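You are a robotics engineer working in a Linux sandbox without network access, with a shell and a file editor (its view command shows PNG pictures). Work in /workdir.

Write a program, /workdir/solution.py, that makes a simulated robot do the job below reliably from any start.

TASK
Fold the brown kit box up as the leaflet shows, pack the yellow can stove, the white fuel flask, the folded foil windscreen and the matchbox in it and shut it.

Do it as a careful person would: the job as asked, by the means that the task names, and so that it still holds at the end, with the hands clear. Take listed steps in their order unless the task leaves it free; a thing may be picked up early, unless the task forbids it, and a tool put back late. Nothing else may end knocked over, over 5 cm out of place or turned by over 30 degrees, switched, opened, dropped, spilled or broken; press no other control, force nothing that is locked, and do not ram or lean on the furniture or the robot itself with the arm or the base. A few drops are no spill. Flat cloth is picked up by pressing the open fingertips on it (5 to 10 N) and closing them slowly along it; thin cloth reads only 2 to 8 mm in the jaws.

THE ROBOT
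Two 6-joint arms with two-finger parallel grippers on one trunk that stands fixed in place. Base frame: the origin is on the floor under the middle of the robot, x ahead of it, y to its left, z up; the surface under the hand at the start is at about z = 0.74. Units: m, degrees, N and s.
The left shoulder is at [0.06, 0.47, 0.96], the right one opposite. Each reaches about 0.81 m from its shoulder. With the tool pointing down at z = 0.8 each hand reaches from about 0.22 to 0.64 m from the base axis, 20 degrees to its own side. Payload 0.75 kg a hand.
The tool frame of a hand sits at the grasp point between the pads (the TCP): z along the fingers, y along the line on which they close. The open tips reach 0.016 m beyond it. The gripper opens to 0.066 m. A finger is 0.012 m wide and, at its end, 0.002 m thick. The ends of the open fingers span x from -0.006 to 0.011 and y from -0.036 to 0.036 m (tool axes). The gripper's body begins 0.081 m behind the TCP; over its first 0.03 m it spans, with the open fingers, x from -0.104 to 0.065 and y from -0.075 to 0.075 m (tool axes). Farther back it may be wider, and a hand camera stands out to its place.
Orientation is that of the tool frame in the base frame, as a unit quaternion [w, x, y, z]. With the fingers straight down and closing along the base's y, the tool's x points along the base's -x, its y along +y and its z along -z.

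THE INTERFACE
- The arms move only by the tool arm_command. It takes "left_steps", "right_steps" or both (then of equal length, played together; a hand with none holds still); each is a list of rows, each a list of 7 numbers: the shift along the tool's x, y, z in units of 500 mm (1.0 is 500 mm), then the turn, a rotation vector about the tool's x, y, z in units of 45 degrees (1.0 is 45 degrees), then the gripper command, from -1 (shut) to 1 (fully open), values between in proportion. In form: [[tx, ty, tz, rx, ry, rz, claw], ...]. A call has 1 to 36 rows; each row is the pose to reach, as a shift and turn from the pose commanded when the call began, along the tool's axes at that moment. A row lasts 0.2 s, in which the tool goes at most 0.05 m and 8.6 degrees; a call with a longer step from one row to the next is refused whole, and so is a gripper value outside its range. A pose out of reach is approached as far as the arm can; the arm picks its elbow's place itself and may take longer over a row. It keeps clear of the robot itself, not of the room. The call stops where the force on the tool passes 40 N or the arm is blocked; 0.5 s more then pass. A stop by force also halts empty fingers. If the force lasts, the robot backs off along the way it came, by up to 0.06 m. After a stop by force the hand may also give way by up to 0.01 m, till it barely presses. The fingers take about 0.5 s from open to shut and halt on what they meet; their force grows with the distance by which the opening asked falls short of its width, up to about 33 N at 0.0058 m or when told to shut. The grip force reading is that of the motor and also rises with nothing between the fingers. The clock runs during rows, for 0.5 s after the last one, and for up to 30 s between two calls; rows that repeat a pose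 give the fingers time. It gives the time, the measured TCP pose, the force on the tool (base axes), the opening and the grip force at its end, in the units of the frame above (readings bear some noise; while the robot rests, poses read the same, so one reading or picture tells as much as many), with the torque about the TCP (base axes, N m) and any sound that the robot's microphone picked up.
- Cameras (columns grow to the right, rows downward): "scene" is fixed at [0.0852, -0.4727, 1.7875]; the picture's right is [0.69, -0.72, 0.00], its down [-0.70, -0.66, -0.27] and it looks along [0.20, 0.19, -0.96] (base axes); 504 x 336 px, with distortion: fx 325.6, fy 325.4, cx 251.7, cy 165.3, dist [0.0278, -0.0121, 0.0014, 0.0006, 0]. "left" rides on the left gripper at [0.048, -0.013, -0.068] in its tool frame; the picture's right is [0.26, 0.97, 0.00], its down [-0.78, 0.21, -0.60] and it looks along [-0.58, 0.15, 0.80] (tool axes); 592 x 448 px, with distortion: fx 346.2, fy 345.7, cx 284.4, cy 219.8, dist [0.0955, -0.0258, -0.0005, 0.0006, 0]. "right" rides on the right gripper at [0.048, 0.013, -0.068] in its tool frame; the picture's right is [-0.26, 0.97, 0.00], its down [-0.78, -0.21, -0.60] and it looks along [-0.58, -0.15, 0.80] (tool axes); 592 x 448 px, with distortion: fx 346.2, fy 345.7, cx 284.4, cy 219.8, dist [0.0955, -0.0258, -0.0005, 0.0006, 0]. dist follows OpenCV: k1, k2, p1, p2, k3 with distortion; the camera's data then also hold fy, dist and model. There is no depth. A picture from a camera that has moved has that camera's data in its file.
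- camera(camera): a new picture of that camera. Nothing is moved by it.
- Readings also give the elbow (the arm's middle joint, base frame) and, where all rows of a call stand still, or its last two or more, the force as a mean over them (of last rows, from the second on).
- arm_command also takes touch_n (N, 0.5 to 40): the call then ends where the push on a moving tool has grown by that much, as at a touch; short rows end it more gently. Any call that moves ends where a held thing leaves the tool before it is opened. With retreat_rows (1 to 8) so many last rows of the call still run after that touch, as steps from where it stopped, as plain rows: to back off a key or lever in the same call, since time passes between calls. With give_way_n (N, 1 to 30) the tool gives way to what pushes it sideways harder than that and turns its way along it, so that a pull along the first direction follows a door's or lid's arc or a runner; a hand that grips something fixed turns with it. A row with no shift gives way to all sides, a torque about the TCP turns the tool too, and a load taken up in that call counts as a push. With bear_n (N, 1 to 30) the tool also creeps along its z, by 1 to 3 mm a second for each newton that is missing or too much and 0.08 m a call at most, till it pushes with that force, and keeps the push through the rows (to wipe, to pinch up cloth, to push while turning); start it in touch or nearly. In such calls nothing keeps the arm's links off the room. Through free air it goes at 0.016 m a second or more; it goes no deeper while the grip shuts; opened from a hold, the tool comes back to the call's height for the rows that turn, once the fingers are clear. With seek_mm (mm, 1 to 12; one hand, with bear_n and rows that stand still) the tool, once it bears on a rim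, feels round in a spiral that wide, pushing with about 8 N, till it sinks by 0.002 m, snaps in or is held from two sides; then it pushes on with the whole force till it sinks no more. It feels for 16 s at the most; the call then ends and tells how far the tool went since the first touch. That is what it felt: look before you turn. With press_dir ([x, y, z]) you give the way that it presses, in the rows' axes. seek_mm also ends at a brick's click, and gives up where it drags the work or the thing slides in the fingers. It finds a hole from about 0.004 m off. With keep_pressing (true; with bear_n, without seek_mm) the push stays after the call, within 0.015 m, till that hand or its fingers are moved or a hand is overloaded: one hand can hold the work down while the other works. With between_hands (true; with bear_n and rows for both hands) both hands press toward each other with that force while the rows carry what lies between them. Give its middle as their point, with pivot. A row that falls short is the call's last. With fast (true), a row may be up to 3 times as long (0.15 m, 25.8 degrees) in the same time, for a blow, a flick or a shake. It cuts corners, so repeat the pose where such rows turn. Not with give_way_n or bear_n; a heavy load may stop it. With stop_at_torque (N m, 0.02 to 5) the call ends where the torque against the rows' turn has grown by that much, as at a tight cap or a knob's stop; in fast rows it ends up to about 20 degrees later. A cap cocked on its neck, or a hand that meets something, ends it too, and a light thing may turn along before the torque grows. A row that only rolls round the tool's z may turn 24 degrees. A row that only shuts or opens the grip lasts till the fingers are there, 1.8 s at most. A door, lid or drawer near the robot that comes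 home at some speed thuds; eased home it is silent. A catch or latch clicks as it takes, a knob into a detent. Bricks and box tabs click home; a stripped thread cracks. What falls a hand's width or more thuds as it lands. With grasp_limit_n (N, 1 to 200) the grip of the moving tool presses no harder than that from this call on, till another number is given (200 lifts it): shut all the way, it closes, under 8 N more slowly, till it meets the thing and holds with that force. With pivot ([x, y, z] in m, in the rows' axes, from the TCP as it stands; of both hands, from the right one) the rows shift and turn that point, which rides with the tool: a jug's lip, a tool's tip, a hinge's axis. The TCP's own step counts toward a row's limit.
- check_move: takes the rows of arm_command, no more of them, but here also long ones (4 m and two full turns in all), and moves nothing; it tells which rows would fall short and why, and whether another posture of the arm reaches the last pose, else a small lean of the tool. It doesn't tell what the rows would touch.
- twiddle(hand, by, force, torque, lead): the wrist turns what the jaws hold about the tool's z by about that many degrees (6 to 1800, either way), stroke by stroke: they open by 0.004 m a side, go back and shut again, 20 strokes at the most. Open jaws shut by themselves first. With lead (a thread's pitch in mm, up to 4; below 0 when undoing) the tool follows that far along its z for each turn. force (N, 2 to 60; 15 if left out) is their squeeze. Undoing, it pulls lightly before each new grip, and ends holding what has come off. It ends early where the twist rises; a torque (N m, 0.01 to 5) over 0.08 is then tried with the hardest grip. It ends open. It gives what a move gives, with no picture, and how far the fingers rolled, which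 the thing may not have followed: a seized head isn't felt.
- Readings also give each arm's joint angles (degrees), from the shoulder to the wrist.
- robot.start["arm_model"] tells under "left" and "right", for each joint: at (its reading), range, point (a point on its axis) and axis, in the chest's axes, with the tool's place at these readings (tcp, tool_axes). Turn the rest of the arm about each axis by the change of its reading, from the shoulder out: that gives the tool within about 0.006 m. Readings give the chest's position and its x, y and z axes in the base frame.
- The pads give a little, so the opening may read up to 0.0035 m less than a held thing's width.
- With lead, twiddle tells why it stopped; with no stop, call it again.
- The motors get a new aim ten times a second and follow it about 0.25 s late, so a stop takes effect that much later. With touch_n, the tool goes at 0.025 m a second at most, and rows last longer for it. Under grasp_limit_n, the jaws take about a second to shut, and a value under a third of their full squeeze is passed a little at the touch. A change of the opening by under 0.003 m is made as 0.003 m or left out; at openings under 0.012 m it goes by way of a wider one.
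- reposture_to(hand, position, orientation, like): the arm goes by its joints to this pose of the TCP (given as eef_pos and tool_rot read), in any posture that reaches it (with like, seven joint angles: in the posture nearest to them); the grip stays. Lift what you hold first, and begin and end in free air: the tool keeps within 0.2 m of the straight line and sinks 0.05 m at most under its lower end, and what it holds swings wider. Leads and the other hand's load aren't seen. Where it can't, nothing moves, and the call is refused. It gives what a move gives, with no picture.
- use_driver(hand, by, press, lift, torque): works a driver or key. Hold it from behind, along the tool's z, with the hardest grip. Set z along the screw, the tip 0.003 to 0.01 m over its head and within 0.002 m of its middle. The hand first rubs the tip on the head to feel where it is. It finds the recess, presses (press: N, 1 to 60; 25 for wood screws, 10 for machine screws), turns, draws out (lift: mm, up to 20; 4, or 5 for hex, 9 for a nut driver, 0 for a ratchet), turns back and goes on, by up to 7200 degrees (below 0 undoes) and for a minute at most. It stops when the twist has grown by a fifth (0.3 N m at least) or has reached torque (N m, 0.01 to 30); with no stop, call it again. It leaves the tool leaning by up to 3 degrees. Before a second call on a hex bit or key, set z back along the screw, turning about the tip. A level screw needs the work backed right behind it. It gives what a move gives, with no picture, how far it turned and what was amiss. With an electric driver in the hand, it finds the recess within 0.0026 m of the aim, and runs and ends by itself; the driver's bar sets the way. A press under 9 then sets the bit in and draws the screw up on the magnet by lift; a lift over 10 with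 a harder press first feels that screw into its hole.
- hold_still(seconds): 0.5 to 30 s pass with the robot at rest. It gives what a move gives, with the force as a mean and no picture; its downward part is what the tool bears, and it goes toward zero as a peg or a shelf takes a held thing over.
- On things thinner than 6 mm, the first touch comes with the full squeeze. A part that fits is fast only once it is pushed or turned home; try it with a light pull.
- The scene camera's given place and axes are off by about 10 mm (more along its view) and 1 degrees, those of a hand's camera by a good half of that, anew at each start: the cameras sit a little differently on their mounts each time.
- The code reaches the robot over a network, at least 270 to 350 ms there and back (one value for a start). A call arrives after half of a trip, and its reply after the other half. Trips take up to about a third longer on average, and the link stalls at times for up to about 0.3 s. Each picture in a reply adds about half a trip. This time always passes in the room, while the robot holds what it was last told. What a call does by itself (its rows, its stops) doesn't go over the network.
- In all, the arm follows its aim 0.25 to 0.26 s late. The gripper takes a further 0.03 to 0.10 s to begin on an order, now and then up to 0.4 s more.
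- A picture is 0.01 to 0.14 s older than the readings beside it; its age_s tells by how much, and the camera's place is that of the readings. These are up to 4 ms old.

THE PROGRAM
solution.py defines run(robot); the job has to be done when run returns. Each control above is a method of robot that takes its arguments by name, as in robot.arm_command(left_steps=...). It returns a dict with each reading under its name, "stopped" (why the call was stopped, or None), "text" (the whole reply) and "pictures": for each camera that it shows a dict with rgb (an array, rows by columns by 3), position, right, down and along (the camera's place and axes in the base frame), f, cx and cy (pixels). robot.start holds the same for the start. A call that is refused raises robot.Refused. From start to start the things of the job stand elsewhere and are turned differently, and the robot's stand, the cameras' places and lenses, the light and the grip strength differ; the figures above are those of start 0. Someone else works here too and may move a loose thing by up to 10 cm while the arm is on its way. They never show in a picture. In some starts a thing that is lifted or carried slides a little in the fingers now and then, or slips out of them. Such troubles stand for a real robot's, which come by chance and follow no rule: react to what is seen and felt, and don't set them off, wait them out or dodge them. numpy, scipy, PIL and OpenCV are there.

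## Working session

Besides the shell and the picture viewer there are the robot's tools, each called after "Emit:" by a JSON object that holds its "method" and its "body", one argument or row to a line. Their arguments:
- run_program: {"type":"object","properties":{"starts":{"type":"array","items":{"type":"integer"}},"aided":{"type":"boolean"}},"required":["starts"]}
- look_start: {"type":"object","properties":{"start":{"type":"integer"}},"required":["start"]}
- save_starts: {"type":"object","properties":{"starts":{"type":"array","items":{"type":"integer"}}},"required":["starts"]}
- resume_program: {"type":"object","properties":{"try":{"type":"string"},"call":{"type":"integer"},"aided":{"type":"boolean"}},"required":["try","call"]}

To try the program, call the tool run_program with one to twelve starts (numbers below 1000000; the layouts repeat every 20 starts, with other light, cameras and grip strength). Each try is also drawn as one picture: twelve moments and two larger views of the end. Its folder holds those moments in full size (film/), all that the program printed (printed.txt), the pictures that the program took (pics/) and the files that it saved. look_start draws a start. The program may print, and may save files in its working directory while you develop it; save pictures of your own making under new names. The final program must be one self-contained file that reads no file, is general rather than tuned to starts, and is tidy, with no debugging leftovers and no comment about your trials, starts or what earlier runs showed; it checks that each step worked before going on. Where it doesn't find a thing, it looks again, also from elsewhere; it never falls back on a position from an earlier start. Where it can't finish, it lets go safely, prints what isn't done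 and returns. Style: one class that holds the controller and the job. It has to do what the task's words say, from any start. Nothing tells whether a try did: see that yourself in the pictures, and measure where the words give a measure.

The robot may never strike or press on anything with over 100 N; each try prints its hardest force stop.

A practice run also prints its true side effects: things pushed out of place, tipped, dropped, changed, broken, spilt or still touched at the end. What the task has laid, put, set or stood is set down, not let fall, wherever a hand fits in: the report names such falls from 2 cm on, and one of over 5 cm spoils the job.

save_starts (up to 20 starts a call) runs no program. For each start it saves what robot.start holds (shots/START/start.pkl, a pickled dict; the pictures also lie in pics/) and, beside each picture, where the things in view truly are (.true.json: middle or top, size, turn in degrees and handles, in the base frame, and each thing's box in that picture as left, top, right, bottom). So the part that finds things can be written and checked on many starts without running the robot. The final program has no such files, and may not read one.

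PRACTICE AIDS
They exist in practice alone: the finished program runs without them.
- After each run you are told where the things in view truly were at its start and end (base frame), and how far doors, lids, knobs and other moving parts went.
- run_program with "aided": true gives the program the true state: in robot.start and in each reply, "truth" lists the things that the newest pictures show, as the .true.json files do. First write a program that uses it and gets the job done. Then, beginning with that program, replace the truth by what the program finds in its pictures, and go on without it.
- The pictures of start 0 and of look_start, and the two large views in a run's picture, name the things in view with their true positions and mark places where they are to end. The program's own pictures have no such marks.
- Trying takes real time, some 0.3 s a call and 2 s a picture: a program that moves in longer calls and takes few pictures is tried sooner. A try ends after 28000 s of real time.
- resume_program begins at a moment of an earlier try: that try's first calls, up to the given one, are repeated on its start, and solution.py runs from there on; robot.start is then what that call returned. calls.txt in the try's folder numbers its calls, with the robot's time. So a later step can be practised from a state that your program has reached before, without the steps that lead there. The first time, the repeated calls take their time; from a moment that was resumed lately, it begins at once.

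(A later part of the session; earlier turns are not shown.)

```bash
cd /workdir && cat src/p0_head.py src/p0b_sight.py
```

```text
"""Fold a roll-end mailer box, pack four goods in it and shut it."""
import contextlib
import itertools
import re

import cv2
import numpy as np
from scipy.ndimage import gaussian_filter1d
from scipy.spatial.transform import Rotation

# ---- arms: waist, shoulder, elbow, forearm roll, wrist pitch, tool roll (degrees)
HANDS = ('left', 'right')
OTHER = {'left': 'right', 'right': 'left'}
SHOULDER = {'left': np.array([.06, .47, .96]), 'right': np.array([.06, -.47, .96])}
MIRROR = {'left': np.array([-1, 1, 1, -1, 1, -1]), 'right': np.ones(6)}
UPPER, FORE, HAND = np.hypot(.06, .3), .3, .1998
BEND = np.degrees(np.arctan2(.06, .3))
Q_LOW = np.array([-170, -95, 24, -168, -100, -168])
Q_HIGH = np.array([170, 67, 172, 168, 122, 168])
FRICTION = np.array([.2, .52, .5, .14, .15, .3])     # how far each joint trails its command
STIFFNESS = np.array([1.4, 4.5, 4., .4, .8, .3])     # N m per degree
OPEN, TIP = .066, .0165
TABLE, CARD = .74, .003
STAND = .183                                         # the hands stay farther ahead than this
BOARD = (.17, .28, .009)
# where the box lies (x, y, yaw) for work on its walls, on its lid, and with both hands
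WALL_PLACE, LID_PLACE, MEETING_PLACE = (.43, -.385, -4), (.4, -.385, 3), (.372, -.277, 0)
# and so that a fingertip beside the near side or the near wing is clear of the table's edge
SIDE_PLACE, WING_PLACE = (.452, -.385, -8), (.428, -.385, 2)
MAX_TILT, PIN, GRIP, DRAG = 42, 23, 10, .00025
CARRY = TABLE + .105
FORK = .055                                          # where along the front wall the right hand works
PARK = {'left': np.array([.33, .30, .96]), 'right': np.array([.36, -.47, .96])}
# length, width and height of each good, and the force to grip it with
GOODS = {'stove': ((.058, .058, .045), 10), 'flask': ((.086, .046, .024), 8),
         'matchbox': ((.053, .036, .017), 4), 'windscreen': ((.095, .04, .018), 4)}
BERTHS = {'stove': (-.048, -.04), 'flask': (.033, -.042), 'windscreen': (.03, .036), 'matchbox': (-.053, .036)}
# two rounds of views over the table: the point looked at, the bearing and the lean
SURVEYS = [[(.4, .2, -90, -20), (.4, .1, -120, -20), (.35, .05, -30, -10), (.35, .25, 0, -20)],
           [(.5, .2, -30, 0), (.48, .05, -50, 0), (.35, .15, -60, 0), (.35, -.05, -75, 0)]]
BODY = np.array([[.06, 0, -.055], *itertools.product((-.104, -.05, 0, .065), (-.075, -.025, .025, .075), [-.081])])
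DOWN = np.diag([-1., 1., -1.])
X, Y, Z = np.eye(3)


def rot(axis, degrees):
    c, s = np.cos(np.radians(degrees)), np.sin(np.radians(degrees))
    x, y, z = axis
    k = np.array([[0, -z, y], [z, 0, -x], [-y, x, 0]])
    return np.eye(3) + s * k + (1 - c) * k @ k


def from_rotvec(v):
    return Rotation.from_rotvec(v).as_matrix()


def to_rotvec(m):
    return Rotation.from_matrix(m).as_rotvec()


def unit(v):
    return np.asarray(v, float) / np.linalg.norm(v)


def tool_frame(along, closing):
    """Tool axes from the direction of the fingers and the line on which they close."""
    z = unit(along)
    y = unit(closing - z * np.dot(closing, z))
    return np.array([np.cross(y, z), y, z]).T


def links(hand, q):
    """Tool pose, and a point and the axis of each joint."""
    a = rot(Z, q[0])
    elbow = SHOULDER[hand] + a @ rot(Y, q[1]) @ [.06, 0, .3]
    b = a @ rot(Y, q[1] + q[2] - 90)
    wrist = elbow + b[:, 0] * FORE
    c = b @ rot(X, q[3]) @ rot(Y, q[4])
    axes = c @ rot(X, q[5]) @ rot(Y, 90)
    return (wrist + axes[:, 2] * HAND, axes,
            np.array([SHOULDER[hand], SHOULDER[hand], elbow, wrist, wrist, wrist]),
            np.array([a[:, 2], a[:, 1], a[:, 1], b[:, 0], c[:, 1], c[:, 0]]))


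def forward(hand, q):
    return links(hand, q)[:2]


def inverse(hand, p, axes, near=None):
    """Joint angles for a tool pose; a pose beyond reach shows as a straight elbow."""
    w = p - axes[:, 2] * HAND - SHOULDER[hand]
    d = np.clip(np.linalg.norm(w), .02, UPPER + FORE - 1e-5)
    waist = np.degrees(np.arctan2(w[1], w[0]))
    inner = np.degrees(np.arccos((UPPER ** 2 + FORE ** 2 - d * d) / (2 * UPPER * FORE)))
    lift = np.degrees(np.arccos((UPPER ** 2 + d * d - FORE ** 2) / (2 * UPPER * d)))
    shoulder = 90 - np.degrees(np.arctan2(w[2], np.hypot(w[0], w[1]))) - lift - BEND
    elbow = 180 - inner + BEND
    m = (rot(Z, waist) @ rot(Y, shoulder + elbow - 90)).T @ axes @ rot(Y, -90)
    wrist = np.degrees([np.arctan2(m[1, 0], -m[2, 0]), np.arccos(np.clip(m[0, 0], -1, 1)),
                        np.arctan2(m[0, 1], m[0, 2])])
    if near is not None:
        both = np.array([wrist, wrist * [1, -1, 1] + [180, 0, 180]])
        both = (both - near[3:] + 180) % 360 - 180 + near[3:]
        wrist = both[np.abs(both - near[3:]).sum(1).argmin()]
    return np.array([waist, shoulder, elbow, *wrist])


def joint_margin(q):
    return np.minimum(q - Q_LOW, Q_HIGH - q).min(-1)


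def gravity_sag(hand, q):
    """How far the joints hang below their command."""
    _, axes, points, joint_axes = links(hand, q)
    masses = [((points[1] + points[2]) / 2, .8, 1), ((points[2] + points[3]) / 2, .9, 2),
              (points[3] + axes[:, 2] * .09, .9, 5)]
    torque = np.array([sum(joint_axes[j] @ np.cross(c - points[j], -9.8 * m * Z)
                           for c, m, last in masses if j <= last) for j in range(6)])
    return torque * [0, .08, .15, .7, .25, 0]




# ---- the box: x across it, y toward its front wall
def mirrored(outline, signs=(-1, 1)):
    return [(x * signs[0], y * signs[1]) for x, y in outline[::-1]]


def whole(half):
    return half + mirrored(half)


SIDE = [(.0965, -.0935), (.149, -.0935), (.149, .0935), (.0965, .0935)]
EAR = [(.147, .0935), (.147, .131), (.136, .1512), (.1, .1512), (.1, .0935)]
WING = [(.092, -.327), (.1345, -.3095), (.1345, -.204), (.128, -.188), (.118, -.173), (.106, -.1615), (.092, -.155)]
SLOT = [(.035, .0876), (.035, .0924), (.0716, .0924), (.0716, .0876)]
# each panel's parent, and its outline on the flat blank, anticlockwise from one end of its crease to the other
PANELS = {
    'floor': (None, whole([(.0965, -.0965), (.0965, .0965)])),
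    'far side': ('floor', SIDE),
    'near side': ('floor', mirrored(SIDE)),
    'far front ear': ('far side', EAR),
    'far back ear': ('far side', mirrored(EAR, (1, -1))),
    'near front ear': ('near side', mirrored(EAR)),
    'near back ear': ('near side', mirrored(mirrored(EAR, (1, -1)))),
    'front wall': ('floor', whole([(.097, .0965), (.097, .1495)])),
    'wall top': ('front wall', whole([(.097, .1495), (.0925, .156)])),
    'inner wall': ('wall top', whole([(.0925, .156), (.0895, .206), (.069, .206), (.067, .2088), (.039, .2088),
                                      (.037, .206)])),
    'back wall': ('floor', whole([(-.097, -.0965), (-.097, -.1495)])),
    'lid': ('back wall', whole([(-.092, -.1495), (-.092, -.332)])),
    'far wing': ('lid', WING),
    'near wing': ('lid', mirrored(WING)),
    'flap': ('lid', whole([(-.086, -.332), (-.0755, -.3775)]))}
NAMES = list(PANELS)
OUTLINES = [np.pad(outline, ((0, 0), (0, 1))) for _, outline in PANELS.values()]
# the outline of an open finger as the hand's camera sees it, in tool axes
FINGER = np.array([[-.0133, .0333, -.0348], [-.0015, .0327, .0151], [.008, .0337, .0167], [.0177, .0521, -.0293]])

# ---- what is estimated from pictures: for each hand its joint offsets and how its camera sits,
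# the play in the pose of one picture, the box's place (x, y, yaw) and the angle of each panel to its parent
ARM = {'left': slice(0, 12), 'right': slice(12, 24)}
PLAY, PLACE, FOLDS = slice(24, 30), slice(30, 33), slice(33, 48)
ARM_SPREAD = np.array([1.5, 1, 1, 2.5, 2, 2, .005, .005, .005, .6, .6, .6])
PLAY_SPREAD = np.array([.0006, .0006, .0006, .1, .1, .1])


def family(name):
    """The numbers of a panel and of all that hang on it."""
    return [NAMES.index(name)] + [i for child in NAMES if PANELS[child][0] == name for i in family(child)]


def half_planes(outline):
    """Eight rows (a, b, c) such that ax + by + c tells how far outside the outline's hull a point is."""
    hull = cv2.convexHull(np.float32(outline[:, :2]))[:, 0].astype(float)
    normals = np.array([unit([y, -x]) for x, y in np.roll(hull, -1, 0) - hull])
    return np.resize(np.c_[normals, -(normals * hull).sum(1)], (8, 3))


HULLS = np.array([half_planes(outline) for outline in OUTLINES])


def blank_marks(spacing=.005):
    """Points along the blank's cut edges and creases: panel, place, direction, and whether on a crease."""
    marks = []
    slots = [(0, np.pad(slot, ((0, 0), (0, 1)))) for slot in (SLOT, mirrored(SLOT))]
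    for panel, outline in list(enumerate(OUTLINES))[1:] + slots:
        for i, (a, b) in enumerate(zip(np.roll(outline, 1, 0), outline)):
            crease, along = panel > 0 and i == 0, unit(b - a)
            n = int(np.linalg.norm(b - a) / spacing / (1 + crease) - .2)
            for p in a + (b - a) * (np.arange(n)[:, None] + .5) / max(n, 1):
                beyond = p + np.cross(along, Z) * .0005 + Z
                if crease or NAMES[panel] in ('floor', 'inner wall') or (HULLS @ beyond).max(1).min() > 0:
                    marks.append((panel, p, along, crease))
    return [np.array(column) for column in zip(*marks)]


MARK_PANEL, MARK_PLACE, MARK_ALONG, MARK_CREASE = blank_marks()


def panel_frames(state):
    """For each panel the turn and the shift that bring it from the flat blank to where it is."""
    x, y, yaw = state[PLACE]
    turns, shifts = [rot(Z, yaw)], [np.array([x, y, TABLE + CARD / 2])]
    for name, outline, angle in zip(NAMES[1:], OUTLINES[1:], state[FOLDS][1:]):
        parent = NAMES.index(PANELS[name][0])
        turns.append(turns[parent] @ rot(unit(outline[0] - outline[-1]), angle))
        shifts.append(shifts[parent] + (turns[parent] - turns[-1]) @ outline[0])
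    return np.array(turns), np.array(shifts)


def hidden(points, owners, frames, eye):
    """Which points have a panel other than their own between them and the eye."""
    turns, shifts = frames
    start = (points - shifts[:, None]) @ turns
    ray = unit_rows(eye - points) @ turns
    distance = -start[..., 2] / np.where(np.abs(ray[..., 2]) < 1e-6, 1e-6, ray[..., 2])
    hit = start + ray * distance[..., None] + Z
    return (((hit @ HULLS.transpose(0, 2, 1)).max(2) < .001) & (distance > .003)
            & (np.arange(len(turns))[:, None] != owners)).any(0)


def unit_rows(rows):
    return rows / np.maximum(np.linalg.norm(rows, axis=-1, keepdims=True), 1e-9)


def project(picture, camera, points):
    """Pixels of points; those out of the lens's field land far outside the picture."""
    eye, axes = camera
    x, y, z = np.moveaxis((points - eye) @ axes, -1, 0)
    x, y = x / np.maximum(z, 1e-4), y / np.maximum(z, 1e-4)
    k1, k2, p1, p2, _ = picture['dist']
    r2 = np.minimum(x * x + y * y, 2)
    radial = 1 + k1 * r2 + k2 * r2 * r2
    u = picture['f'] * (x * radial + 2 * p1 * x * y + p2 * (r2 + 2 * x * x)) + picture['cx']
    v = picture['fy'] * (y * radial + p1 * (r2 + 2 * y * y) + 2 * p2 * x * y) + picture['cy']
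    return np.stack([u, v], -1).clip(-1e4, 1e4)


def sample(image, pixels):
    flat = np.float32(pixels).reshape(len(pixels), -1, 2)
    return cv2.remap(image, flat, None, cv2.INTER_LINEAR).reshape(pixels.shape[:-1] + image.shape[2:])


def tones(rgb):
    """Brightness, redness and yellowness, as logarithms, so that shade leaves the last two alone."""
    r, g, b = np.moveaxis(np.log(cv2.GaussianBlur(np.float32(rgb), (0, 0), .6) + 6), -1, 0)
    return np.dstack([.3 * r + .5 * g + .2 * b, r - g, g - b])


def edge_peaks(picture, pixels, normals, kinds, widths, reach):
    """Along each normal, the places that look like the expected edge: a step (kind 0), the dark band of
    a cut (1) or a crease (2). Returns their offsets and weights, and where the picture is not covered."""
    offsets = np.arange(-reach - 8, reach + 9)
    line = pixels[:, None] + offsets[:, None] * normals[:, None]
    strip = line[:, :, None] + np.arange(-3, 4, 1.5)[:, None] * (normals[:, ::-1] * [1, -1])[:, None, None]
    profile = sample(picture['tones'], strip).mean(2)
    slope = gaussian_filter1d(profile, 1.1, axis=1, order=1) - .8 * gaussian_filter1d(profile, 3.5, axis=1, order=1)
    step = np.linalg.norm(slope * [1, 2.5, 1], axis=2)
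    light = gaussian_filter1d(profile[..., 0], .9, axis=1)
    aside = np.round(widths / 2 + 2).clip(2, 7).astype(int)[:, None]
    flanks = [np.take_along_axis(light, (np.arange(len(offsets)) + s * aside).clip(0, len(offsets) - 1), 1) for s in (-1, 1)]
    valley = np.minimum(*flanks) - light
    strength = np.choose(kinds[:, None], [step / .012, np.maximum(valley / .05, step / .06), valley / .025])[:, 7:-7]
    free = sample(picture['free'], line[:, 8:-8]) > .99
    before, here, after = strength[:, :-2], strength[:, 1:-1].clip(0), strength[:, 2:]
    peak = (here > before) & (here >= after) & free
    where = offsets[8:-8] + np.where(peak, .5 * (after - before) / np.maximum(2 * here - before - after, 1e-6), 0)
    return where, peak * here ** 3 / (1 + here ** 3), free


def edge_odds(where, weight, free, shift, blur):
    """For each peak, how much it speaks for an edge at that shift, against the clutter along its normal."""
    clutter = (weight.sum(1, keepdims=True) + .8) / (free.sum(1, keepdims=True) + 40)
    return .7 * weight * np.exp(-.5 * ((where - shift[:, None]) / blur) ** 2) / (2.5 * blur * clutter)


# ---- the goods and their board: the coloured parts of each (colour, outline, lowest and highest point), the top last
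def oblong(x0, x1, half_width):
    return np.array([[x, y, 0] for x in (x0, x1) for y in (-half_width, half_width)])


def disc(radius):
    return np.array([rot(Z, angle) @ X * radius for angle in range(0, 360, 18)])


LOOKS = {'stove': [('yellow', disc(.028), .003, .036), ('pale', disc(.024), .045, .045)],
         'flask': [('red', oblong(.025, .043, .009), .006, .019), ('pale', oblong(-.042, .025, .021), .005, .023)],
         'windscreen': [('pale', oblong(-.046, .046, .018), .006, .018), ('green', oblong(-.002, .002, .018), .018, .018)],
         'matchbox': [('red', oblong(-.0265, .0265, .018), .015, .017), ('cream', oblong(-.022, .022, .0145), .017, .017)],
         'board': [('dull', oblong(-BOARD[0] / 2, BOARD[0] / 2, BOARD[1] / 2), BOARD[2], BOARD[2])]}


def colour_map(colour, light, red, yellow):
    """How much each pixel is of that colour, from how much lighter it is than the table and how much
    redder and yellower than the card."""
    def ramp(values, none, full):
        return np.clip((values - none) / (full - none), 0, 1)

    return {'pale': lambda: ramp(red + yellow, -.26, -.38) * ramp(yellow, -.6, -.45) * ramp(red, -.45, -.35),
            'red': lambda: ramp(red, .15, .5),
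            'cream': lambda: ramp(red, .3, .05),
            'yellow': lambda: ramp(yellow, .4, .9),
            'green': lambda: ramp(red - yellow, -.05, -.3) * ramp(red, -.2, -.3),
            'dull': lambda: np.maximum(ramp(yellow + .2 * light, -.12, -.26), ramp(red + yellow, .3, .6))}[colour]()
```

```bash
cd /workdir && cat src/p1_motion.py src/p3_goods.py
```

```text
class Trouble(Exception):
    """A step did not work."""


class KitBoxPacker:
    def __init__(self, robot):
        self.robot = robot
        self.reply = robot.start
        self.random = np.random.default_rng(0)
        self.state, self.spread = np.zeros(FOLDS.stop), np.zeros((FOLDS.stop, FOLDS.stop))
        self.state[PLACE] = WALL_PLACE
        self.mount, self.card_tone, self.fingers_seen = {}, {}, set()
        self.board, self.goods, self.taken_at, self.mislaid = None, {}, {}, False
        self.command, self.target, self.lag, self.trim, self.push, self.opening = {}, {}, {}, {}, {}, {}
        self.clicks, self.folded, self.locked = 0, set(), {}
        self.adrift = set(HANDS)                         # hands whose commanded pose is known only roughly
        for hand in HANDS:
            self.resync(hand)
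            self.opening[hand] = OPEN
            (p, axes), picture = self.read_pose(hand), robot.start['pictures'][hand]
            turn = Rotation.from_matrix(np.array([picture['right'], picture['down'], picture['along']]).T).as_matrix()
            self.mount[hand] = (picture['position'] - p) @ axes, axes.T @ turn
            self.doubt(ARM[hand], ARM_SPREAD)

    @property
    def offset(self):
        """The true joint angles less their readings."""
        return {hand: self.state[ARM[hand]][:6] for hand in HANDS}

    @property
    def origin(self):
        return np.array([*self.state[PLACE][:2], TABLE])

    @property
    def axes(self):
        return rot(Z, self.state[PLACE][2])

    # ------------------------------------------------------------------ motion
    def read_pose(self, hand):
        w, x, y, z = self.reply[hand + '_tool_rot']
        return np.array(self.reply[hand + '_eef_pos']), Rotation.from_quat([x, y, z, w]).as_matrix()

    def read_joints(self, hand):
        coarse = np.delete(self.reply[hand + '_joint angles'], 2) * MIRROR[hand]
        return inverse(hand, self.read_pose(hand)[0], forward(hand, coarse)[1], coarse)

    def pose(self, hand):
        """Where the tool truly is."""
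        return forward(hand, self.read_joints(hand) + self.offset[hand])

    def aim(self, hand):
        """Where the tool was last sent."""
        return forward(hand, self.target[hand] + self.offset[hand])

    def above_aim(self, hand):
        return self.pose(hand)[0][2] - self.aim(hand)[0][2]

    def resync(self, hand):
        self.command[hand] = self.read_pose(hand)
        self.target[hand] = self.read_joints(hand)
        self.lag[hand], self.trim[hand], self.push[hand] = np.zeros(6), np.zeros(6), np.zeros(3)

    def recover(self, hands):
        """After a stop the robot holds the hands about where they are."""
        for hand in hands:
            self.resync(hand)
            self.adrift.add(hand)

    def reposture(self, hand, q):
        """Go to a posture by the robot's own joint move, which also fixes the commanded pose."""
        p, axes = forward(hand, q)
        x, y, z, w = Rotation.from_matrix(axes).as_quat()
        with contextlib.suppress(self.robot.Refused):
            self.note(self.robot.reposture_to(hand=hand, position=list(p), orientation=[w, x, y, z],
                                              like=list(np.insert(q * MIRROR[hand], 2, 0))))
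            self.resync(hand)
            self.command[hand] = p, axes
            self.adrift.discard(hand)

    def line(self, hand, way, step, turn):
        """Rows (joints, opening, push) through the poses of way; None keeps a value."""
        (p0, r0), q = self.aim(hand), self.target[hand] + self.offset[hand]
        opening, push0, rows = self.opening[hand], self.push[hand], []
        for point in way:
            p, r, wide, push = (*point, None, None, None)[:4]
            p, r = p0 if p is None else np.asarray(p, float), r0 if r is None else r
            opening = opening if wide is None else wide
            push = push0 if push is None else np.asarray(push, float)
            v = to_rotvec(r0.T @ r)
            n = int(max(np.linalg.norm(p - p0) / step, np.degrees(np.linalg.norm(v)) / turn,
                        np.linalg.norm(push - push0) / 4)) + 1
            for s in np.arange(1, n + 1) / n:
                q = inverse(hand, p0 + s * (p - p0), r0 @ from_rotvec(s * v), q)
                rows.append((q - self.offset[hand], opening, push0 + s * (push - push0)))
            p0, r0, push0 = p, r, push
        return rows

    def commanded(self, hand, q, push):
        """The pose to command so that the joints come to rest at q and the tips push as asked."""
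        self.lag[hand] = np.clip(self.lag[hand] + 4 * (q - self.target[hand]), -FRICTION, FRICTION)
        self.target[hand], self.push[hand] = q, push
        p, axes, points, joint_axes = links(hand, q)
        torque = (joint_axes * np.cross(p + axes[:, 2] * TIP - points, push)).sum(1)
        return forward(hand, q + self.lag[hand] + self.trim[hand] - gravity_sag(hand, q) + torque / STIFFNESS)

    def play(self, rows, carrying=False, **options):
        """Send rows (a list for each hand); returns why the robot stopped early, or None.
        Card that slips in the fingers is no reason to stop, unless something is being carried."""
        if min(joint_margin(q) for own in rows.values() for q, _, _ in own) < -4:
            raise Trouble('a move is beyond the reach of an arm')
        count = max(map(len, rows.values()))
        queue = self.subdivide({hand: [(*self.commanded(hand, q, push), wide)
                                       for q, wide, push in own + own[-1:] * (count - len(own))]
                                for hand, own in rows.items()})
        while next(iter(queue.values())):
            steps = {hand: self.steps(hand, poses[:36]) for hand, poses in queue.items()}
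            n = min(map(len, steps.values()))
            self.note(self.robot.arm_command(**{hand + '_steps': steps[hand][:n] for hand in steps}, **options))
            stopped = self.reply['stopped']
            slipped = stopped and not carrying and re.search(r'row (\d+).*left the tool', stopped)
            earlier = dict(self.command)
            for hand, poses in queue.items():
                for _ in range(min(int(slipped[1]), n) if slipped else n):
                    earlier[hand] = self.command[hand]
                    *self.command[hand], self.opening[hand] = poses.pop(0)
            if slipped:
                count = 1 + len(next(iter(queue.values())))
                for hand in HANDS:
                    queue[hand] = ([(*self.command[hand], self.opening[hand])] * count + queue.get(hand, []))[-count:]
                    self.halted(hand, earlier[hand])
                queue = self.subdivide(queue)
            elif stopped or any('out of reach' in key for key in self.reply):
                self.recover(HANDS if stopped else queue)
                return stopped or 'out of reach'
        return None

    def steps(self, hand, poses):
        """The rows of one call, which end before the tool has turned half round."""
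        p0, r0 = self.command[hand]
        rows = [[*(r0.T @ (p - p0) / .5), *np.degrees(to_rotvec(r0.T @ r)) / 45,
                 float(np.clip(2 * wide / OPEN - 1, -1, 1))] for p, r, wide in poses]
        return list(itertools.takewhile(lambda row: np.linalg.norm(row[3:6]) < 3.6, rows))

    def halted(self, hand, earlier):
        """A stop in mid-row makes the pose of that moment the command; the joints run on a little beyond it."""
        q = self.read_joints(hand)
        overrun = 1.25 * (inverse(hand, *self.command[hand], q) - inverse(hand, *earlier, q))
        sag = gravity_sag(hand, q)
        self.command[hand] = forward(hand, q - np.clip(overrun, sag - FRICTION, sag + FRICTION))
        self.adrift.add(hand)

    def subdivide(self, queue):
        """Split the rows that are longer than the robot takes."""
        out = {hand: [] for hand in queue}
        before = {hand: self.command[hand] for hand in queue}
        for row in zip(*queue.values()):
            steps = {hand: (p - before[hand][0], to_rotvec(before[hand][1].T @ r), wide)
                     for hand, (p, r, wide) in zip(queue, row)}
            n = 1 + int(max(max(np.linalg.norm(d) / .048, np.linalg.norm(v) / .146) for d, v, _ in steps.values()))
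            for hand, (d, v, wide) in steps.items():
                p0, r0 = before[hand]
                out[hand] += [(p0 + d * s, r0 @ from_rotvec(v * s), wide) for s in np.arange(1, n + 1) / n]
                before[hand] = out[hand][-1][:2]
        return out

    def move(self, hand, *way, step=.02, turn=6, rest=0, **options):
        rows = self.line(hand, way, step, turn)
        return self.play({hand: rows + rows[-1:] * rest}, **options)

    def swing(self, hand, p, axes, opening=None):
        """Go to a pose along a straight line in joint space."""
        q0, q1 = self.target[hand], inverse(hand, np.asarray(p, float), axes) - self.offset[hand]
        p0 = forward(hand, q0)[0]
        n = 1 + int(max(np.abs(q1 - q0).max() / 7, np.linalg.norm(p - p0) / .04))
        wide, self.trim[hand] = self.opening[hand] if opening is None else opening, np.zeros(6)
        stopped = self.play({hand: [(q0 + (q1 - q0) * s, wide, np.zeros(3)) for s in np.arange(1, n + 1) / n]})
        if hand in self.adrift:
            self.reposture(hand, q1)
        return stopped

    def rise(self, hand, height=CARRY):
        p = self.aim(hand)[0]
        if p[2] < height - .01:
            self.move(hand, ([*p[:2], height],), step=.025)

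    def park(self, hand):
        if np.linalg.norm(self.aim(hand)[0] - PARK[hand]) > .02:
            self.rise(hand)
            self.swing(hand, PARK[hand], DOWN, OPEN)

    def settle(self, hand, tolerance=.001, tries=3):
        """In free air, work off what the tool is left off its aim by the joints' friction."""
        for _ in range(tries):
            miss = self.target[hand] - self.read_joints(hand)
            if np.linalg.norm(self.aim(hand)[0] - self.pose(hand)[0]) < tolerance:
                break
            off = np.abs(miss) > .04
            turned = off & (miss * self.lag[hand] < 0)
            self.trim[hand] += np.where(off & ~turned, miss, 0)
            self.lag[hand] = np.where(off, np.sign(miss) * FRICTION, self.lag[hand])
            self.move(hand, (None,), rest=1)

    def wait(self, seconds):
        self.note(self.robot.hold_still(seconds=seconds))
        if self.reply['stopped']:
            self.recover(HANDS)
        return self.reply['stopped']

    def note(self, reply):
        self.reply = reply
        self.clicks += str(reply.get('heard')).count('click')

    # ------------------------------------------------------------------ seeing the goods
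    def mosaic(self, pictures, colour, corner, size, cell, level):
        """A map of a colour on a level plane, from all the pictures that show it."""
        total, count = .003, .01
        for picture in pictures:
            view, known = self.top_view(picture, corner, (size, size), cell, level)
            view -= [np.percentile(picture['tones'][::4, ::4, 0], 85), *self.card_tone[picture['hand']]]
            total, count = total + colour_map(colour, *np.moveaxis(view, -1, 0)) * known, count + known
        return np.float32(total / count)

    def match(self, pictures, name, foot, radius, cell, yaws, taken=()):
        """Search round a foot point for a thing's coloured parts, away from the places that are taken;
        returns the best score, foot point and yaw."""
        parts = LOOKS[name]
        half, n = int((max(np.linalg.norm(part[1], axis=1).max() for part in parts) + .025) / cell), int(radius / cell)
        level = foot[2] + parts[-1][3]
        maps = [self.mosaic(pictures, part[0], foot[:2] - (half + n) * cell, 2 * (half + n) + 1, cell, level) for part in parts]
        feet = foot + np.dstack([*np.mgrid[-n:n + 1, -n:n + 1] * cell, np.zeros((2 * n + 1, 2 * n + 1))])
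        free = np.all([np.linalg.norm(feet - place, axis=2) > .04 for place in taken], 0)
        eye, best = np.mean([self.camera(picture, self.state)[0] for picture in pictures], 0), (0, foot, 0)
        rim = cv2.getStructuringElement(cv2.MORPH_ELLIPSE, (2 * int(.003 / cell) + 5,) * 2)
        for yaw in yaws:
            label = np.zeros((2 * half + 1, 2 * half + 1), np.uint8)
            for i, (_, outline, *heights) in enumerate(parts, 1):
                rays = np.vstack([outline @ rot(Z, yaw).T + foot + Z * height for height in heights]) - eye
                shadow = (eye + rays * (level - eye[2]) / rays[:, 2:] - foot)[:, 1::-1] / cell + half
                cv2.fillConvexPoly(label, cv2.convexHull(np.int32(shadow * 16)), i, shift=4)
            score = free
            for i, colour in enumerate(maps, 1):
                inside = np.float32(label == i)
                around = cv2.dilate(inside, rim) - inside
                contrast = cv2.filter2D(colour, -1, inside / max(inside.sum(), 1) - .8 * around / max(around.sum(), 1))
                score = score * (.05 + contrast[half:-half, half:-half].clip(0)) ** (1 / len(parts))
            if score.max() > best[0]:
                best = score.max(), feet[np.unravel_index(score.argmax(), score.shape)], yaw
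        return best

    def ground(self, point):
        """The point on whatever lies under it: the box's floor, the board or the table."""
        if np.abs((point - self.origin) @ self.axes)[:2].max() < .0965:
            return np.array([*point[:2], TABLE + CARD])
        return np.array([*point[:2], TABLE + BOARD[2] * (self.off_board(point) < 0)])

    def off_board(self, point):
        """How far a point is outside the board's outline, or inside (below 0)."""
        foot, yaw = self.board
        return (np.abs((point - foot) @ rot(Z, yaw))[:2] - np.array(BOARD[:2]) / 2).max()

    def find_good(self, pictures, name, point, radius, taken=()):
        """The score, foot point and yaw of the good's best match within the radius."""
        turns = {'stove': 1, 'flask': 360}.get(name, 180)
        _, foot, yaw = self.match(pictures, name, self.ground(point), radius, .002, range(0, turns, 10), taken)
        return self.match(pictures, name, self.ground(foot), .02 if turns == 1 else .008, .0008, range(yaw - 8, yaw + 9, 2)[:turns])

    def survey(self):
        """Find the goods, wherever they lie: in the box or on the table."""
        self.park('left')
        self.locate()
        handled, self.goods, self.mislaid = bool(self.goods), {}, False
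        if handled:
            self.collect('right', [(self.origin, .26, bearing) for bearing in (90, 0)], self.origin, .075)
        for views in SURVEYS:
            views = [(np.array([x, y, TABLE]), .42, *angles) for x, y, *angles in views]
            self.collect('left', views, np.array([.45, .08, TABLE]), .28)
        for point in np.array([[.4, y, TABLE] for y in (-.2, -.4, -.6)]):
            self.collect('right', [(point, .4, bearing) for bearing in (0, 70)], point, .2)
        for name in GOODS:
            if name not in self.goods:
                raise Trouble(f'the {name} is not to be seen')

    def collect(self, hand, views, point, radius):
        """Search these views for the goods not yet found; a doubtful match is looked at from nearer."""
        missing = [name for name in GOODS if name not in self.goods]
        if not missing:
            return
        self.park(OTHER[hand])
        pictures = [self.look(hand, *view) for view in views if self.can_view(hand, *view)]
        if hand == 'left':
            score, *board = self.match(pictures, 'board', point, .24, .005, range(0, 180, 4))
            self.board = board if score > .55 or not self.board else self.board
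        for name in missing:
            taken = [foot for foot, _ in self.goods.values()]
            for _ in range(3):
                score, foot, yaw = self.find_good(pictures, name, point, radius, taken)
                self.sayg(name, score, foot, yaw)
                view = self.near_view(hand, foot, 0, .24)
                if score < .22:
                    break
                if score < .5 and view:
                    score, foot, yaw = self.find_good([self.look(hand, *view)], name, foot, .03, taken)
                    self.sayg(name, score, foot, yaw)
                if score > .42:
                    self.goods[name] = foot, yaw
                    break
                taken.append(foot)

    def spot(self, hand, name):
        """Look for the good under the hand; returns whether it is there."""
        foot, yaw = self.goods[name]
        others = [self.goods[other][0] for other in self.goods if other != name]
        score, foot, new_yaw = self.find_good([self.snap(hand)], name, foot, .04, others)
        self.sayg(name, score, foot, new_yaw)
        if score > .35:
            self.goods[name] = foot, yaw if name == 'stove' else yaw + (new_yaw - yaw + 90) % 180 - 90
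        return score > .35
```

```bash
cd /workdir && cat src/p2_vision.py
```

```text
    # ------------------------------------------------------------------ seeing the box
    def camera(self, picture, state):
        """Where the camera truly is, and its axes."""
        if 'hand' not in picture:
            return picture['camera']
        arm, play = state[ARM[picture['hand']]], state[PLAY]
        p, axes = forward(picture['hand'], picture['joints'] + arm[:6])
        place, turn = self.mount[picture['hand']]
        return p + axes @ (place + arm[6:9]) + play[:3], from_rotvec(np.radians(play[3:])) @ axes @ from_rotvec(np.radians(arm[9:])) @ turn

    def finger_pixels(self, picture, state, points):
        """Pixels of points that are given in tool axes."""
        arm = state[ARM[picture['hand']]]
        place, turn = self.mount[picture['hand']]
        return project(picture, (place + arm[6:9], from_rotvec(np.radians(arm[9:])) @ turn), points)

    def develop(self, picture, name):
        """Add to a picture its tones, the joints at which it was taken and what the fingers leave free of it."""
        axes = Rotation.from_matrix(np.array([picture['right'], picture['down'], picture['along']]).T).as_matrix()
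        picture = dict(picture, tones=tones(picture['rgb']), camera=(np.array(picture['position']), axes))
        if name in HANDS:
            place, turn = self.mount[name]
            axes = axes @ turn.T
            picture.update(hand=name, joints=inverse(name, picture['position'] - axes @ place, axes, self.read_joints(name)))
        self.mask_fingers(picture, name in self.fingers_seen)
        return picture

    def mask_fingers(self, picture, fingers):
        free = np.pad(np.ones(np.array(picture['rgb'].shape[:2]) - 6, np.float32), 3)
        for side in (1, -1) if fingers else ():
            a, b, c, d = self.finger_pixels(picture, self.state, FINGER * [1, side, 1])
            outline = np.int32([b + 9 * (a - b), b, c, c + 9 * (d - c)])
            cv2.fillPoly(free, [outline], 0)
            cv2.polylines(free, [outline], True, 0, 13)
        picture['free'] = free

    def box_edges(self, picture, state, skip, reach):
        """The edges that the box shows in this state: a function that gives their pixels in any state,
        and their normals, kinds, widths and panels."""
        frames, camera = panel_frames(state), self.camera(picture, state)
        turns, angle = frames[0][MARK_PANEL], state[FOLDS][MARK_PANEL]
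        points = (turns @ MARK_PLACE[..., None])[..., 0] + frames[1][MARK_PANEL]
        distance = np.linalg.norm(camera[0] - points, axis=1)
        view = ((camera[0] - points)[:, None] @ turns)[:, 0] / distance[:, None]
        out = np.cross(MARK_ALONG, Z)
        facing, above = (view * out).sum(1), view[:, 2]
        width = np.where(MARK_CREASE, 1.6 * np.abs(above), facing) / np.hypot(facing, above) * CARD * picture['f'] / distance
        kind = np.where(MARK_CREASE, 2 * (angle < 35), width > .8).astype(int)
        bend = np.radians(angle.clip(0, 120))[:, None]
        inside = np.minimum(above, (view * (Z * np.cos(bend) - out * np.sin(bend))).sum(1))
        valley, ridge = (inside > .1) & ~np.isin(MARK_PANEL, family('wall top')), (inside < -.1) & (angle > 40)
        corner = (Z - out * np.tan(bend / 2)) * np.where(ridge[:, None], -np.cos(bend / 2), 1)
        local = MARK_PLACE + np.where(MARK_CREASE[:, None], corner, np.outer(np.sign(above) * (kind != 1), Z)) * CARD / 2
        points = (turns @ local[..., None])[..., 0] + frames[1][MARK_PANEL]
        pixels = project(picture, camera, points)
        along = project(picture, camera, points + (turns @ MARK_ALONG[..., None])[..., 0] * .001) - pixels
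        size = np.array(picture['rgb'].shape[1::-1])
        use = ((np.abs(pixels - size / 2) < size / 2 + reach).all(1) & ~np.isin(MARK_PANEL, skip)
               & (np.linalg.norm(along, axis=1) > .25) & (~MARK_CREASE | valley | ridge))
        use[use] = ~hidden(points[use], MARK_PANEL[use], frames, camera[0])
        local, panel = local[use], MARK_PANEL[use]

        def pixels_in(state):
            turns, shifts = panel_frames(state)
            return project(picture, self.camera(picture, state), (turns[panel] @ local[..., None])[..., 0] + shifts[panel])

        return pixels_in, unit_rows(along[use])[:, ::-1] * [1, -1], kind[use], width[use], panel

    def finger_edges(self, picture, state):
        """As box_edges, for the ends of the fingers."""
        a, b, c, d = FINGER
        ends = [(a, b, np.linspace(.6, .96, 16)), (b, c, np.linspace(.2, .8, 12)), (c, d, np.linspace(.04, .4, 16))]
        points, along = [np.array([v * [1, side, 1] for side in (1, -1) for v in column]) for column in
                         zip(*[(p + (q - p) * s, q - p) for p, q, shares in ends for s in shares])]
        along = self.finger_pixels(picture, state, points + along * .01) - self.finger_pixels(picture, state, points)
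        outward = unit_rows(along)[:, ::-1] * [1, -1] * np.sign(points[:, 1:2])
        none = np.zeros(len(points), int)
        return lambda s, shift=0: self.finger_pixels(picture, s, points - shift), outward, none, none, none

    def fit(self, picture, edges, state, reach):
        """Move the state so that the edges fall on those of the picture, up to reach pixels away.
        Returns the state, its covariance and, for each edge point, how well it is borne out (nan if covered)."""
        pixels_in, normals, kinds, widths, _ = edges
        prior, spread = self.state, self.spread
        if len(normals) < 10:
            return state.copy(), spread, np.full(len(normals), np.nan)
        pixels, sigma = pixels_in(state), np.sqrt(np.diag(spread))
        slopes = np.array([((pixels_in(state + nudge * 1e-3) - pixels) * normals).sum(1) * 1e3 / s if s else np.zeros(len(pixels))
                           for nudge, s in zip(np.diag(sigma), sigma)]).T
        values, vectors = np.linalg.eigh(spread / np.outer(sigma + 1e-12, sigma + 1e-12))
        root = sigma[:, None] * vectors * np.sqrt(values.clip(0))
        effect, base = slopes @ root, slopes @ (prior - state)
        where, weight, free = edge_peaks(picture, pixels, normals, kinds, widths, reach)
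        rows = np.arange(len(pixels))
        gram = effect.T @ effect / len(pixels)
        guess = np.linalg.solve(np.eye(len(gram)) + gram * 400, -effect.T @ base / len(pixels) * 400)
        if reach > 8:
            crowd = guess[None]
            for blur in np.geomspace(reach / 2.5, 1.5, 8):
                clutter = (weight.sum(1, keepdims=True) + .8) / (free.sum(1, keepdims=True) + 40)
                odds = np.where(free, np.log(.3 + .7 * gaussian_filter1d(weight, max(blur / 2.5, 1), axis=1) / clutter), 0)
                odds = np.pad(odds, ((0, 0), (1, 1)))
                scatter = np.linalg.cholesky(np.linalg.inv(np.eye(len(guess)) + 6 * gram / blur ** 2))
                crowd = np.vstack([crowd, crowd[self.random.integers(len(crowd), size=1200)]
                                   + self.random.normal(size=(1200, len(guess))) @ scatter.T * .8])
                index = (crowd @ effect.T + base + reach + 1.5).clip(0, 2 * reach + 2).astype(int)
                crowd = crowd[np.argsort((crowd ** 2).sum(1) / 2 - .2 * odds[rows, index].sum(1))[:20]]
            guess = crowd[0]
        for blur in np.geomspace(3, .8, 8):
            odds = edge_odds(where, weight, free, base + effect @ guess, blur)
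            share = odds / (odds.sum(1, keepdims=True) + .3)
            trust = .2 / blur ** 2
            information = np.eye(len(guess)) + effect.T @ (effect * share.sum(1)[:, None]) * trust
            guess = np.linalg.solve(information, effect.T @ (share * (where - base[:, None])).sum(1) * trust)
        index = (base + effect @ guess + reach + .5).clip(0, 2 * reach).astype(int)
        return (prior + root @ guess, root @ np.linalg.inv(information) @ root.T,
                np.where(free[rows, index], share.sum(1), np.nan))

    def scan(self, picture, state, name, skip):
        """The angle of a panel at which the picture fits best."""
        i, scores = FOLDS.start + NAMES.index(name), {}
        sigma = np.sqrt(self.spread[i, i])
        for angle in np.arange(max(state[i] - 3 * sigma, 0), min(state[i] + 3 * sigma, 108), 2.5):
            trial = state.copy()
            trial[i] = angle
            pixels_in, normals, kinds, widths, _ = self.box_edges(picture, trial, skip, 0)
            where, weight, free = edge_peaks(picture, pixels_in(trial), normals, kinds, widths, 4)
            odds = edge_odds(where, weight, free, np.zeros(len(where)), 1.5).sum(1)
            scores[angle] = .2 * np.log(.3 + odds)[free[:, 4]].sum() - ((angle - state[i]) / sigma) ** 2 / 2
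        return max(scores, key=scores.get)

    def doubt(self, part, sigma):
        """Make part of the state less certain by sigma."""
        index = np.arange(len(self.state))[part]
        self.spread[index, index] += np.square(sigma)

    def forget(self, part, value, sigma):
        self.state[part] = value
        self.spread[part], self.spread[:, part] = 0, 0
        self.doubt(part, sigma)

    def see_fingers(self, picture):
        """Learn from the fingertips how the camera sits."""
        pixels_in, outward = self.finger_edges(picture, self.state)[:2]
        shifts = np.mgrid[-10:11, -10:11, -10:11].reshape(3, -1).T * .0018
        pixels = pixels_in(self.state, shifts[:, None])[:, ::3]
        outside, inside = [sample(picture['tones'], pixels + outward[::3] * away) for away in (6, -6)]
        state = self.state.copy()
        state[ARM[picture['hand']]][6:9] += shifts[np.tanh((outside - inside) @ [2, 2, 2]).sum(1).argmax()]
        for reach in (8, 5):
            state, spread, support = self.fit(picture, self.finger_edges(picture, state), state, reach)
        if np.nanmean(support) > .6:
            self.state, self.spread = state, spread
            self.fingers_seen.add(picture['hand'])
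            self.mask_fingers(picture, True)

    def track(self, picture, state, reaches):
        """Update the state by a picture, beginning at a guess; returns how well the picture bears the box out."""
        self.forget(PLAY, 0, PLAY_SPREAD)
        vague = self.vague()
        for reach in reaches:
            edges = self.box_edges(picture, state, sum(map(family, vague), []), reach)
            state = self.fit(picture, edges, state, reach)[0]
        for i, name in enumerate(vague):
            state[FOLDS][NAMES.index(name)] = self.scan(picture, state, name, sum(map(family, vague[i + 1:]), []))
        for reach in (6, 4):
            edges = self.box_edges(picture, state, [], 0)
            state, spread, support = self.fit(picture, edges, state, reach)
        self.support = support; self.edges = edges; self.trial = state
        self.state, self.spread, seen = state, spread, ~np.isnan(support)
        for name in vague:
            own = support[seen & np.isin(edges[4], family(name)) & (edges[2] < 2)]
            if own.sum() < max(6, .5 * len(own)):
                self.unsettle(name)
        return support[seen].sum() / max(seen.sum(), 45)

    def vague(self):
        return [name for name, variance in zip(NAMES, np.diag(self.spread)[FOLDS]) if variance > 100]

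    def unsettle(self, *names, sigma=30):
        """These panels may stand at any angle now."""
        self.expect({name: self.angle(name) for name in names}, sigma)

    def expect(self, angles, sigma):
        """These panels should stand at about these angles now."""
        for name, angle in angles.items():
            self.forget(FOLDS.start + NAMES.index(name), angle, sigma)

    def angle(self, name):
        return self.state[FOLDS][NAMES.index(name)]

    def top_view(self, picture, corner, shape, cell, height):
        """The picture's tones on a level plane (rows along x), and where they are known."""
        grid = np.dstack([*np.mgrid[:shape[0], :shape[1]] * cell, np.zeros(shape)]) + [*corner, height]
        pixels = project(picture, self.camera(picture, self.state), grid)
        return sample(picture['tones'], pixels), sample(picture['free'], pixels) > .99

    def find_box(self, picture, cell=.004):
        """Search the table for the box's shape in the card's redness; returns the state that has it there."""
        corner = np.array([.05, -.9])
        view, known = self.top_view(picture, corner, (170, 270), cell, TABLE + CARD)
        red = view[..., 1] - np.median(view[40:130, ..., 1][known[40:130]])
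        known = np.float32(cv2.erode(np.uint8(known & (np.abs(red) < .13)), np.ones((3, 3))))
        red = (red - cv2.GaussianBlur(red * known, (0, 0), 12) / (cv2.GaussianBlur(known, (0, 0), 12) + 1e-6)) * known
        eye, state, best = self.camera(picture, self.state)[0], self.state.copy(), []
        for yaw in range(-60, 61, 2):
            state[PLACE.start + 2], shape = yaw, np.zeros((221, 221), np.float32)
            for outline, turn, shift in zip(OUTLINES, *panel_frames(state)):
                rays = outline @ turn.T + shift - eye
                shadow = (eye + rays * (TABLE + CARD - eye[2]) / rays[:, 2:])[:, :2] - state[PLACE][:2]
                cv2.fillPoly(shape, [np.int32((shadow[:, ::-1] / cell + 110) * 16)], 1, shift=4)
            kernel = cv2.GaussianBlur(shape, (0, 0), 1.5) - cv2.GaussianBlur(shape, (0, 0), 8)
            score = cv2.filter2D(red.clip(-.04, .04), -1, kernel, borderType=cv2.BORDER_CONSTANT)[40:140, 70:220]
            best.append((score.max(), *(np.unravel_index(score.argmax(), score.shape) + np.array([40, 70])) * cell + corner, yaw))
        state[PLACE] = max(best)[1:]
        return state

    def view_pose(self, hand, point, distance, bearing=0, lean=0):
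        """The tool pose from which the camera sees the point just short of the fingertips."""
        axes, place = rot(Z, bearing) @ rot(Y, -lean) @ DOWN, self.mount[hand][0]
        return point - axes @ (place + unit([-.4, -9 * place[1], .91]) * distance), axes

    def can_view(self, hand, *view):
        p, axes = self.view_pose(hand, *view)
        q = inverse(hand, p, axes)
        return joint_margin(q) > 6 and q[4] > 15 and p[0] > .24 and p[1] > -.79

    def near_view(self, hand, point, aside, nearest):
        """A view of the point, turned so far aside from the arm's direction, as nearly from that distance as can be."""
        x, y, _ = point - SHOULDER[hand]
        options = [(point, distance, np.degrees(np.arctan2(y, x)) + aside, lean)
                   for distance in np.arange(nearest, .6, .04) for lean in (0, 10, 20, 30, -20)]
        return next((view for view in options if self.can_view(hand, *view)), None)

    def snap(self, name):
        return self.develop(self.robot.camera(camera=name)['pictures'][name], name)

    def look(self, hand, *view):
        self.rise(hand)
        self.swing(hand, *self.view_pose(hand, *view), OPEN)
        if self.reply[hand + '_width'] < OPEN - .002:
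            self.move(hand, (None, None, OPEN), rest=3)
        return self.snap(hand)

    def follow(self, picture, least=.78):
        """Search a picture for the box, ever farther from where it was; returns whether it fits at least that well."""
        state, spread = self.state, self.spread
        best = least, state, spread
        for doubt, reaches in ((0, (28, 10)), (.02, (48, 24, 10)), (.05, (40, 24, 10))):
            self.state, self.spread = state.copy(), spread.copy()
            self.doubt(PLACE, [doubt, doubt, 400 * doubt])
            score = self.track(picture, self.find_box(picture) if doubt > .03 else self.state, reaches)
            if score > best[0]:
                best = score + .015, self.state, self.spread
            if score > .87:
                break
        _, self.state, self.spread = best
        if self.state is not state and picture['hand'] not in self.card_tone:
            view, known = self.top_view(picture, self.origin[:2] - .06, (30, 30), .004, TABLE + CARD)
            if known.mean() > .3:
                self.card_tone[picture['hand']] = np.median(view[known], 0)[1:]
        return self.state is not state

    def locate(self, focus=(0, 0), distance=.3, bearing=0):
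        """Look at the box till its place and all its angles are known."""
        self.doubt(PLACE, [.008, .008, 2.5])
        sigma = np.where(self.state[FOLDS] > 8, 3, .5) * (np.arange(len(NAMES)) > 0)
        self.doubt(FOLDS, sigma * (np.diag(self.spread)[FOLDS] < sigma ** 2))
        self.expect(self.locked, .7)
        found = False
        for share, farther, turn in ((1, 0, bearing), (.6, .04, bearing / 2 + 30), (.5, .04, -60), (.4, .1, 70), (.4, .1, 0)):
            view = self.at(*np.multiply(focus, share), 0), distance + farther, turn
            if self.can_view('right', *view):
                found = self.follow(self.look('right', *view)) or found
                if found and not self.vague():
                    return
        if not found:
            self.state[PLACE] = self.find_box(self.snap('scene'))[PLACE]
            if not self.follow(self.look('right', np.maximum(self.at(0, -.05, 0), [.4, -1, 0]), .42)):
                raise Trouble('the box is not to be seen')
        self.unsettle(*self.vague(), sigma=8)

    def calibrate(self):
        """Find the flat blank, and learn from views of it how far the joints and the cameras are off."""
        self.park('left')
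        self.park('right')
        self.forget(PLACE, self.find_box(self.snap('scene'))[PLACE], [.025, .025, 2.5])
        for point in [self.at(.03, -.06, 0)] + [(.42, y, TABLE) for y in (-.38, -.23, -.53)]:
            picture = self.look('right', np.maximum(point, [.4, -1, 0]), .45)
            self.see_fingers(picture)
            if self.follow(picture):
                break
        else:
            raise Trouble('the box is not to be seen')
        for spot, *view in (((0, 0), .3, 0, 0), ((0, .08), .24, 70, 0), ((0, .05), .28, 100, 20), ((0, 0), .26, 135, -15),
                            ((0, .1), .2, -40, -10), ((0, -.1), .28, -100, 20), ((0, -.27), .24, -70, 0), ((0, -.25), .28, 0, -20)):
            if self.can_view('right', self.at(*spot, 0), *view):
                self.follow(self.look('right', self.at(*spot, 0), *view))
        self.park('right')
        self.calibrate_left(((0, .4), (-35, .3), (35, .3), (0, .2)))
        self.park('left')

    def calibrate_left(self, views):
        """Look at the front of the box with the left hand."""
        for view in filter(None, [self.near_view('left', self.at(0, .1, 0), *view) for view in views]):
            picture = self.look('left', *view)
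            if 'left' not in self.fingers_seen:
                self.see_fingers(picture)
            self.follow(picture, .75)
        if 'left' not in self.card_tone:
            raise Trouble('the left hand does not see the box')
```

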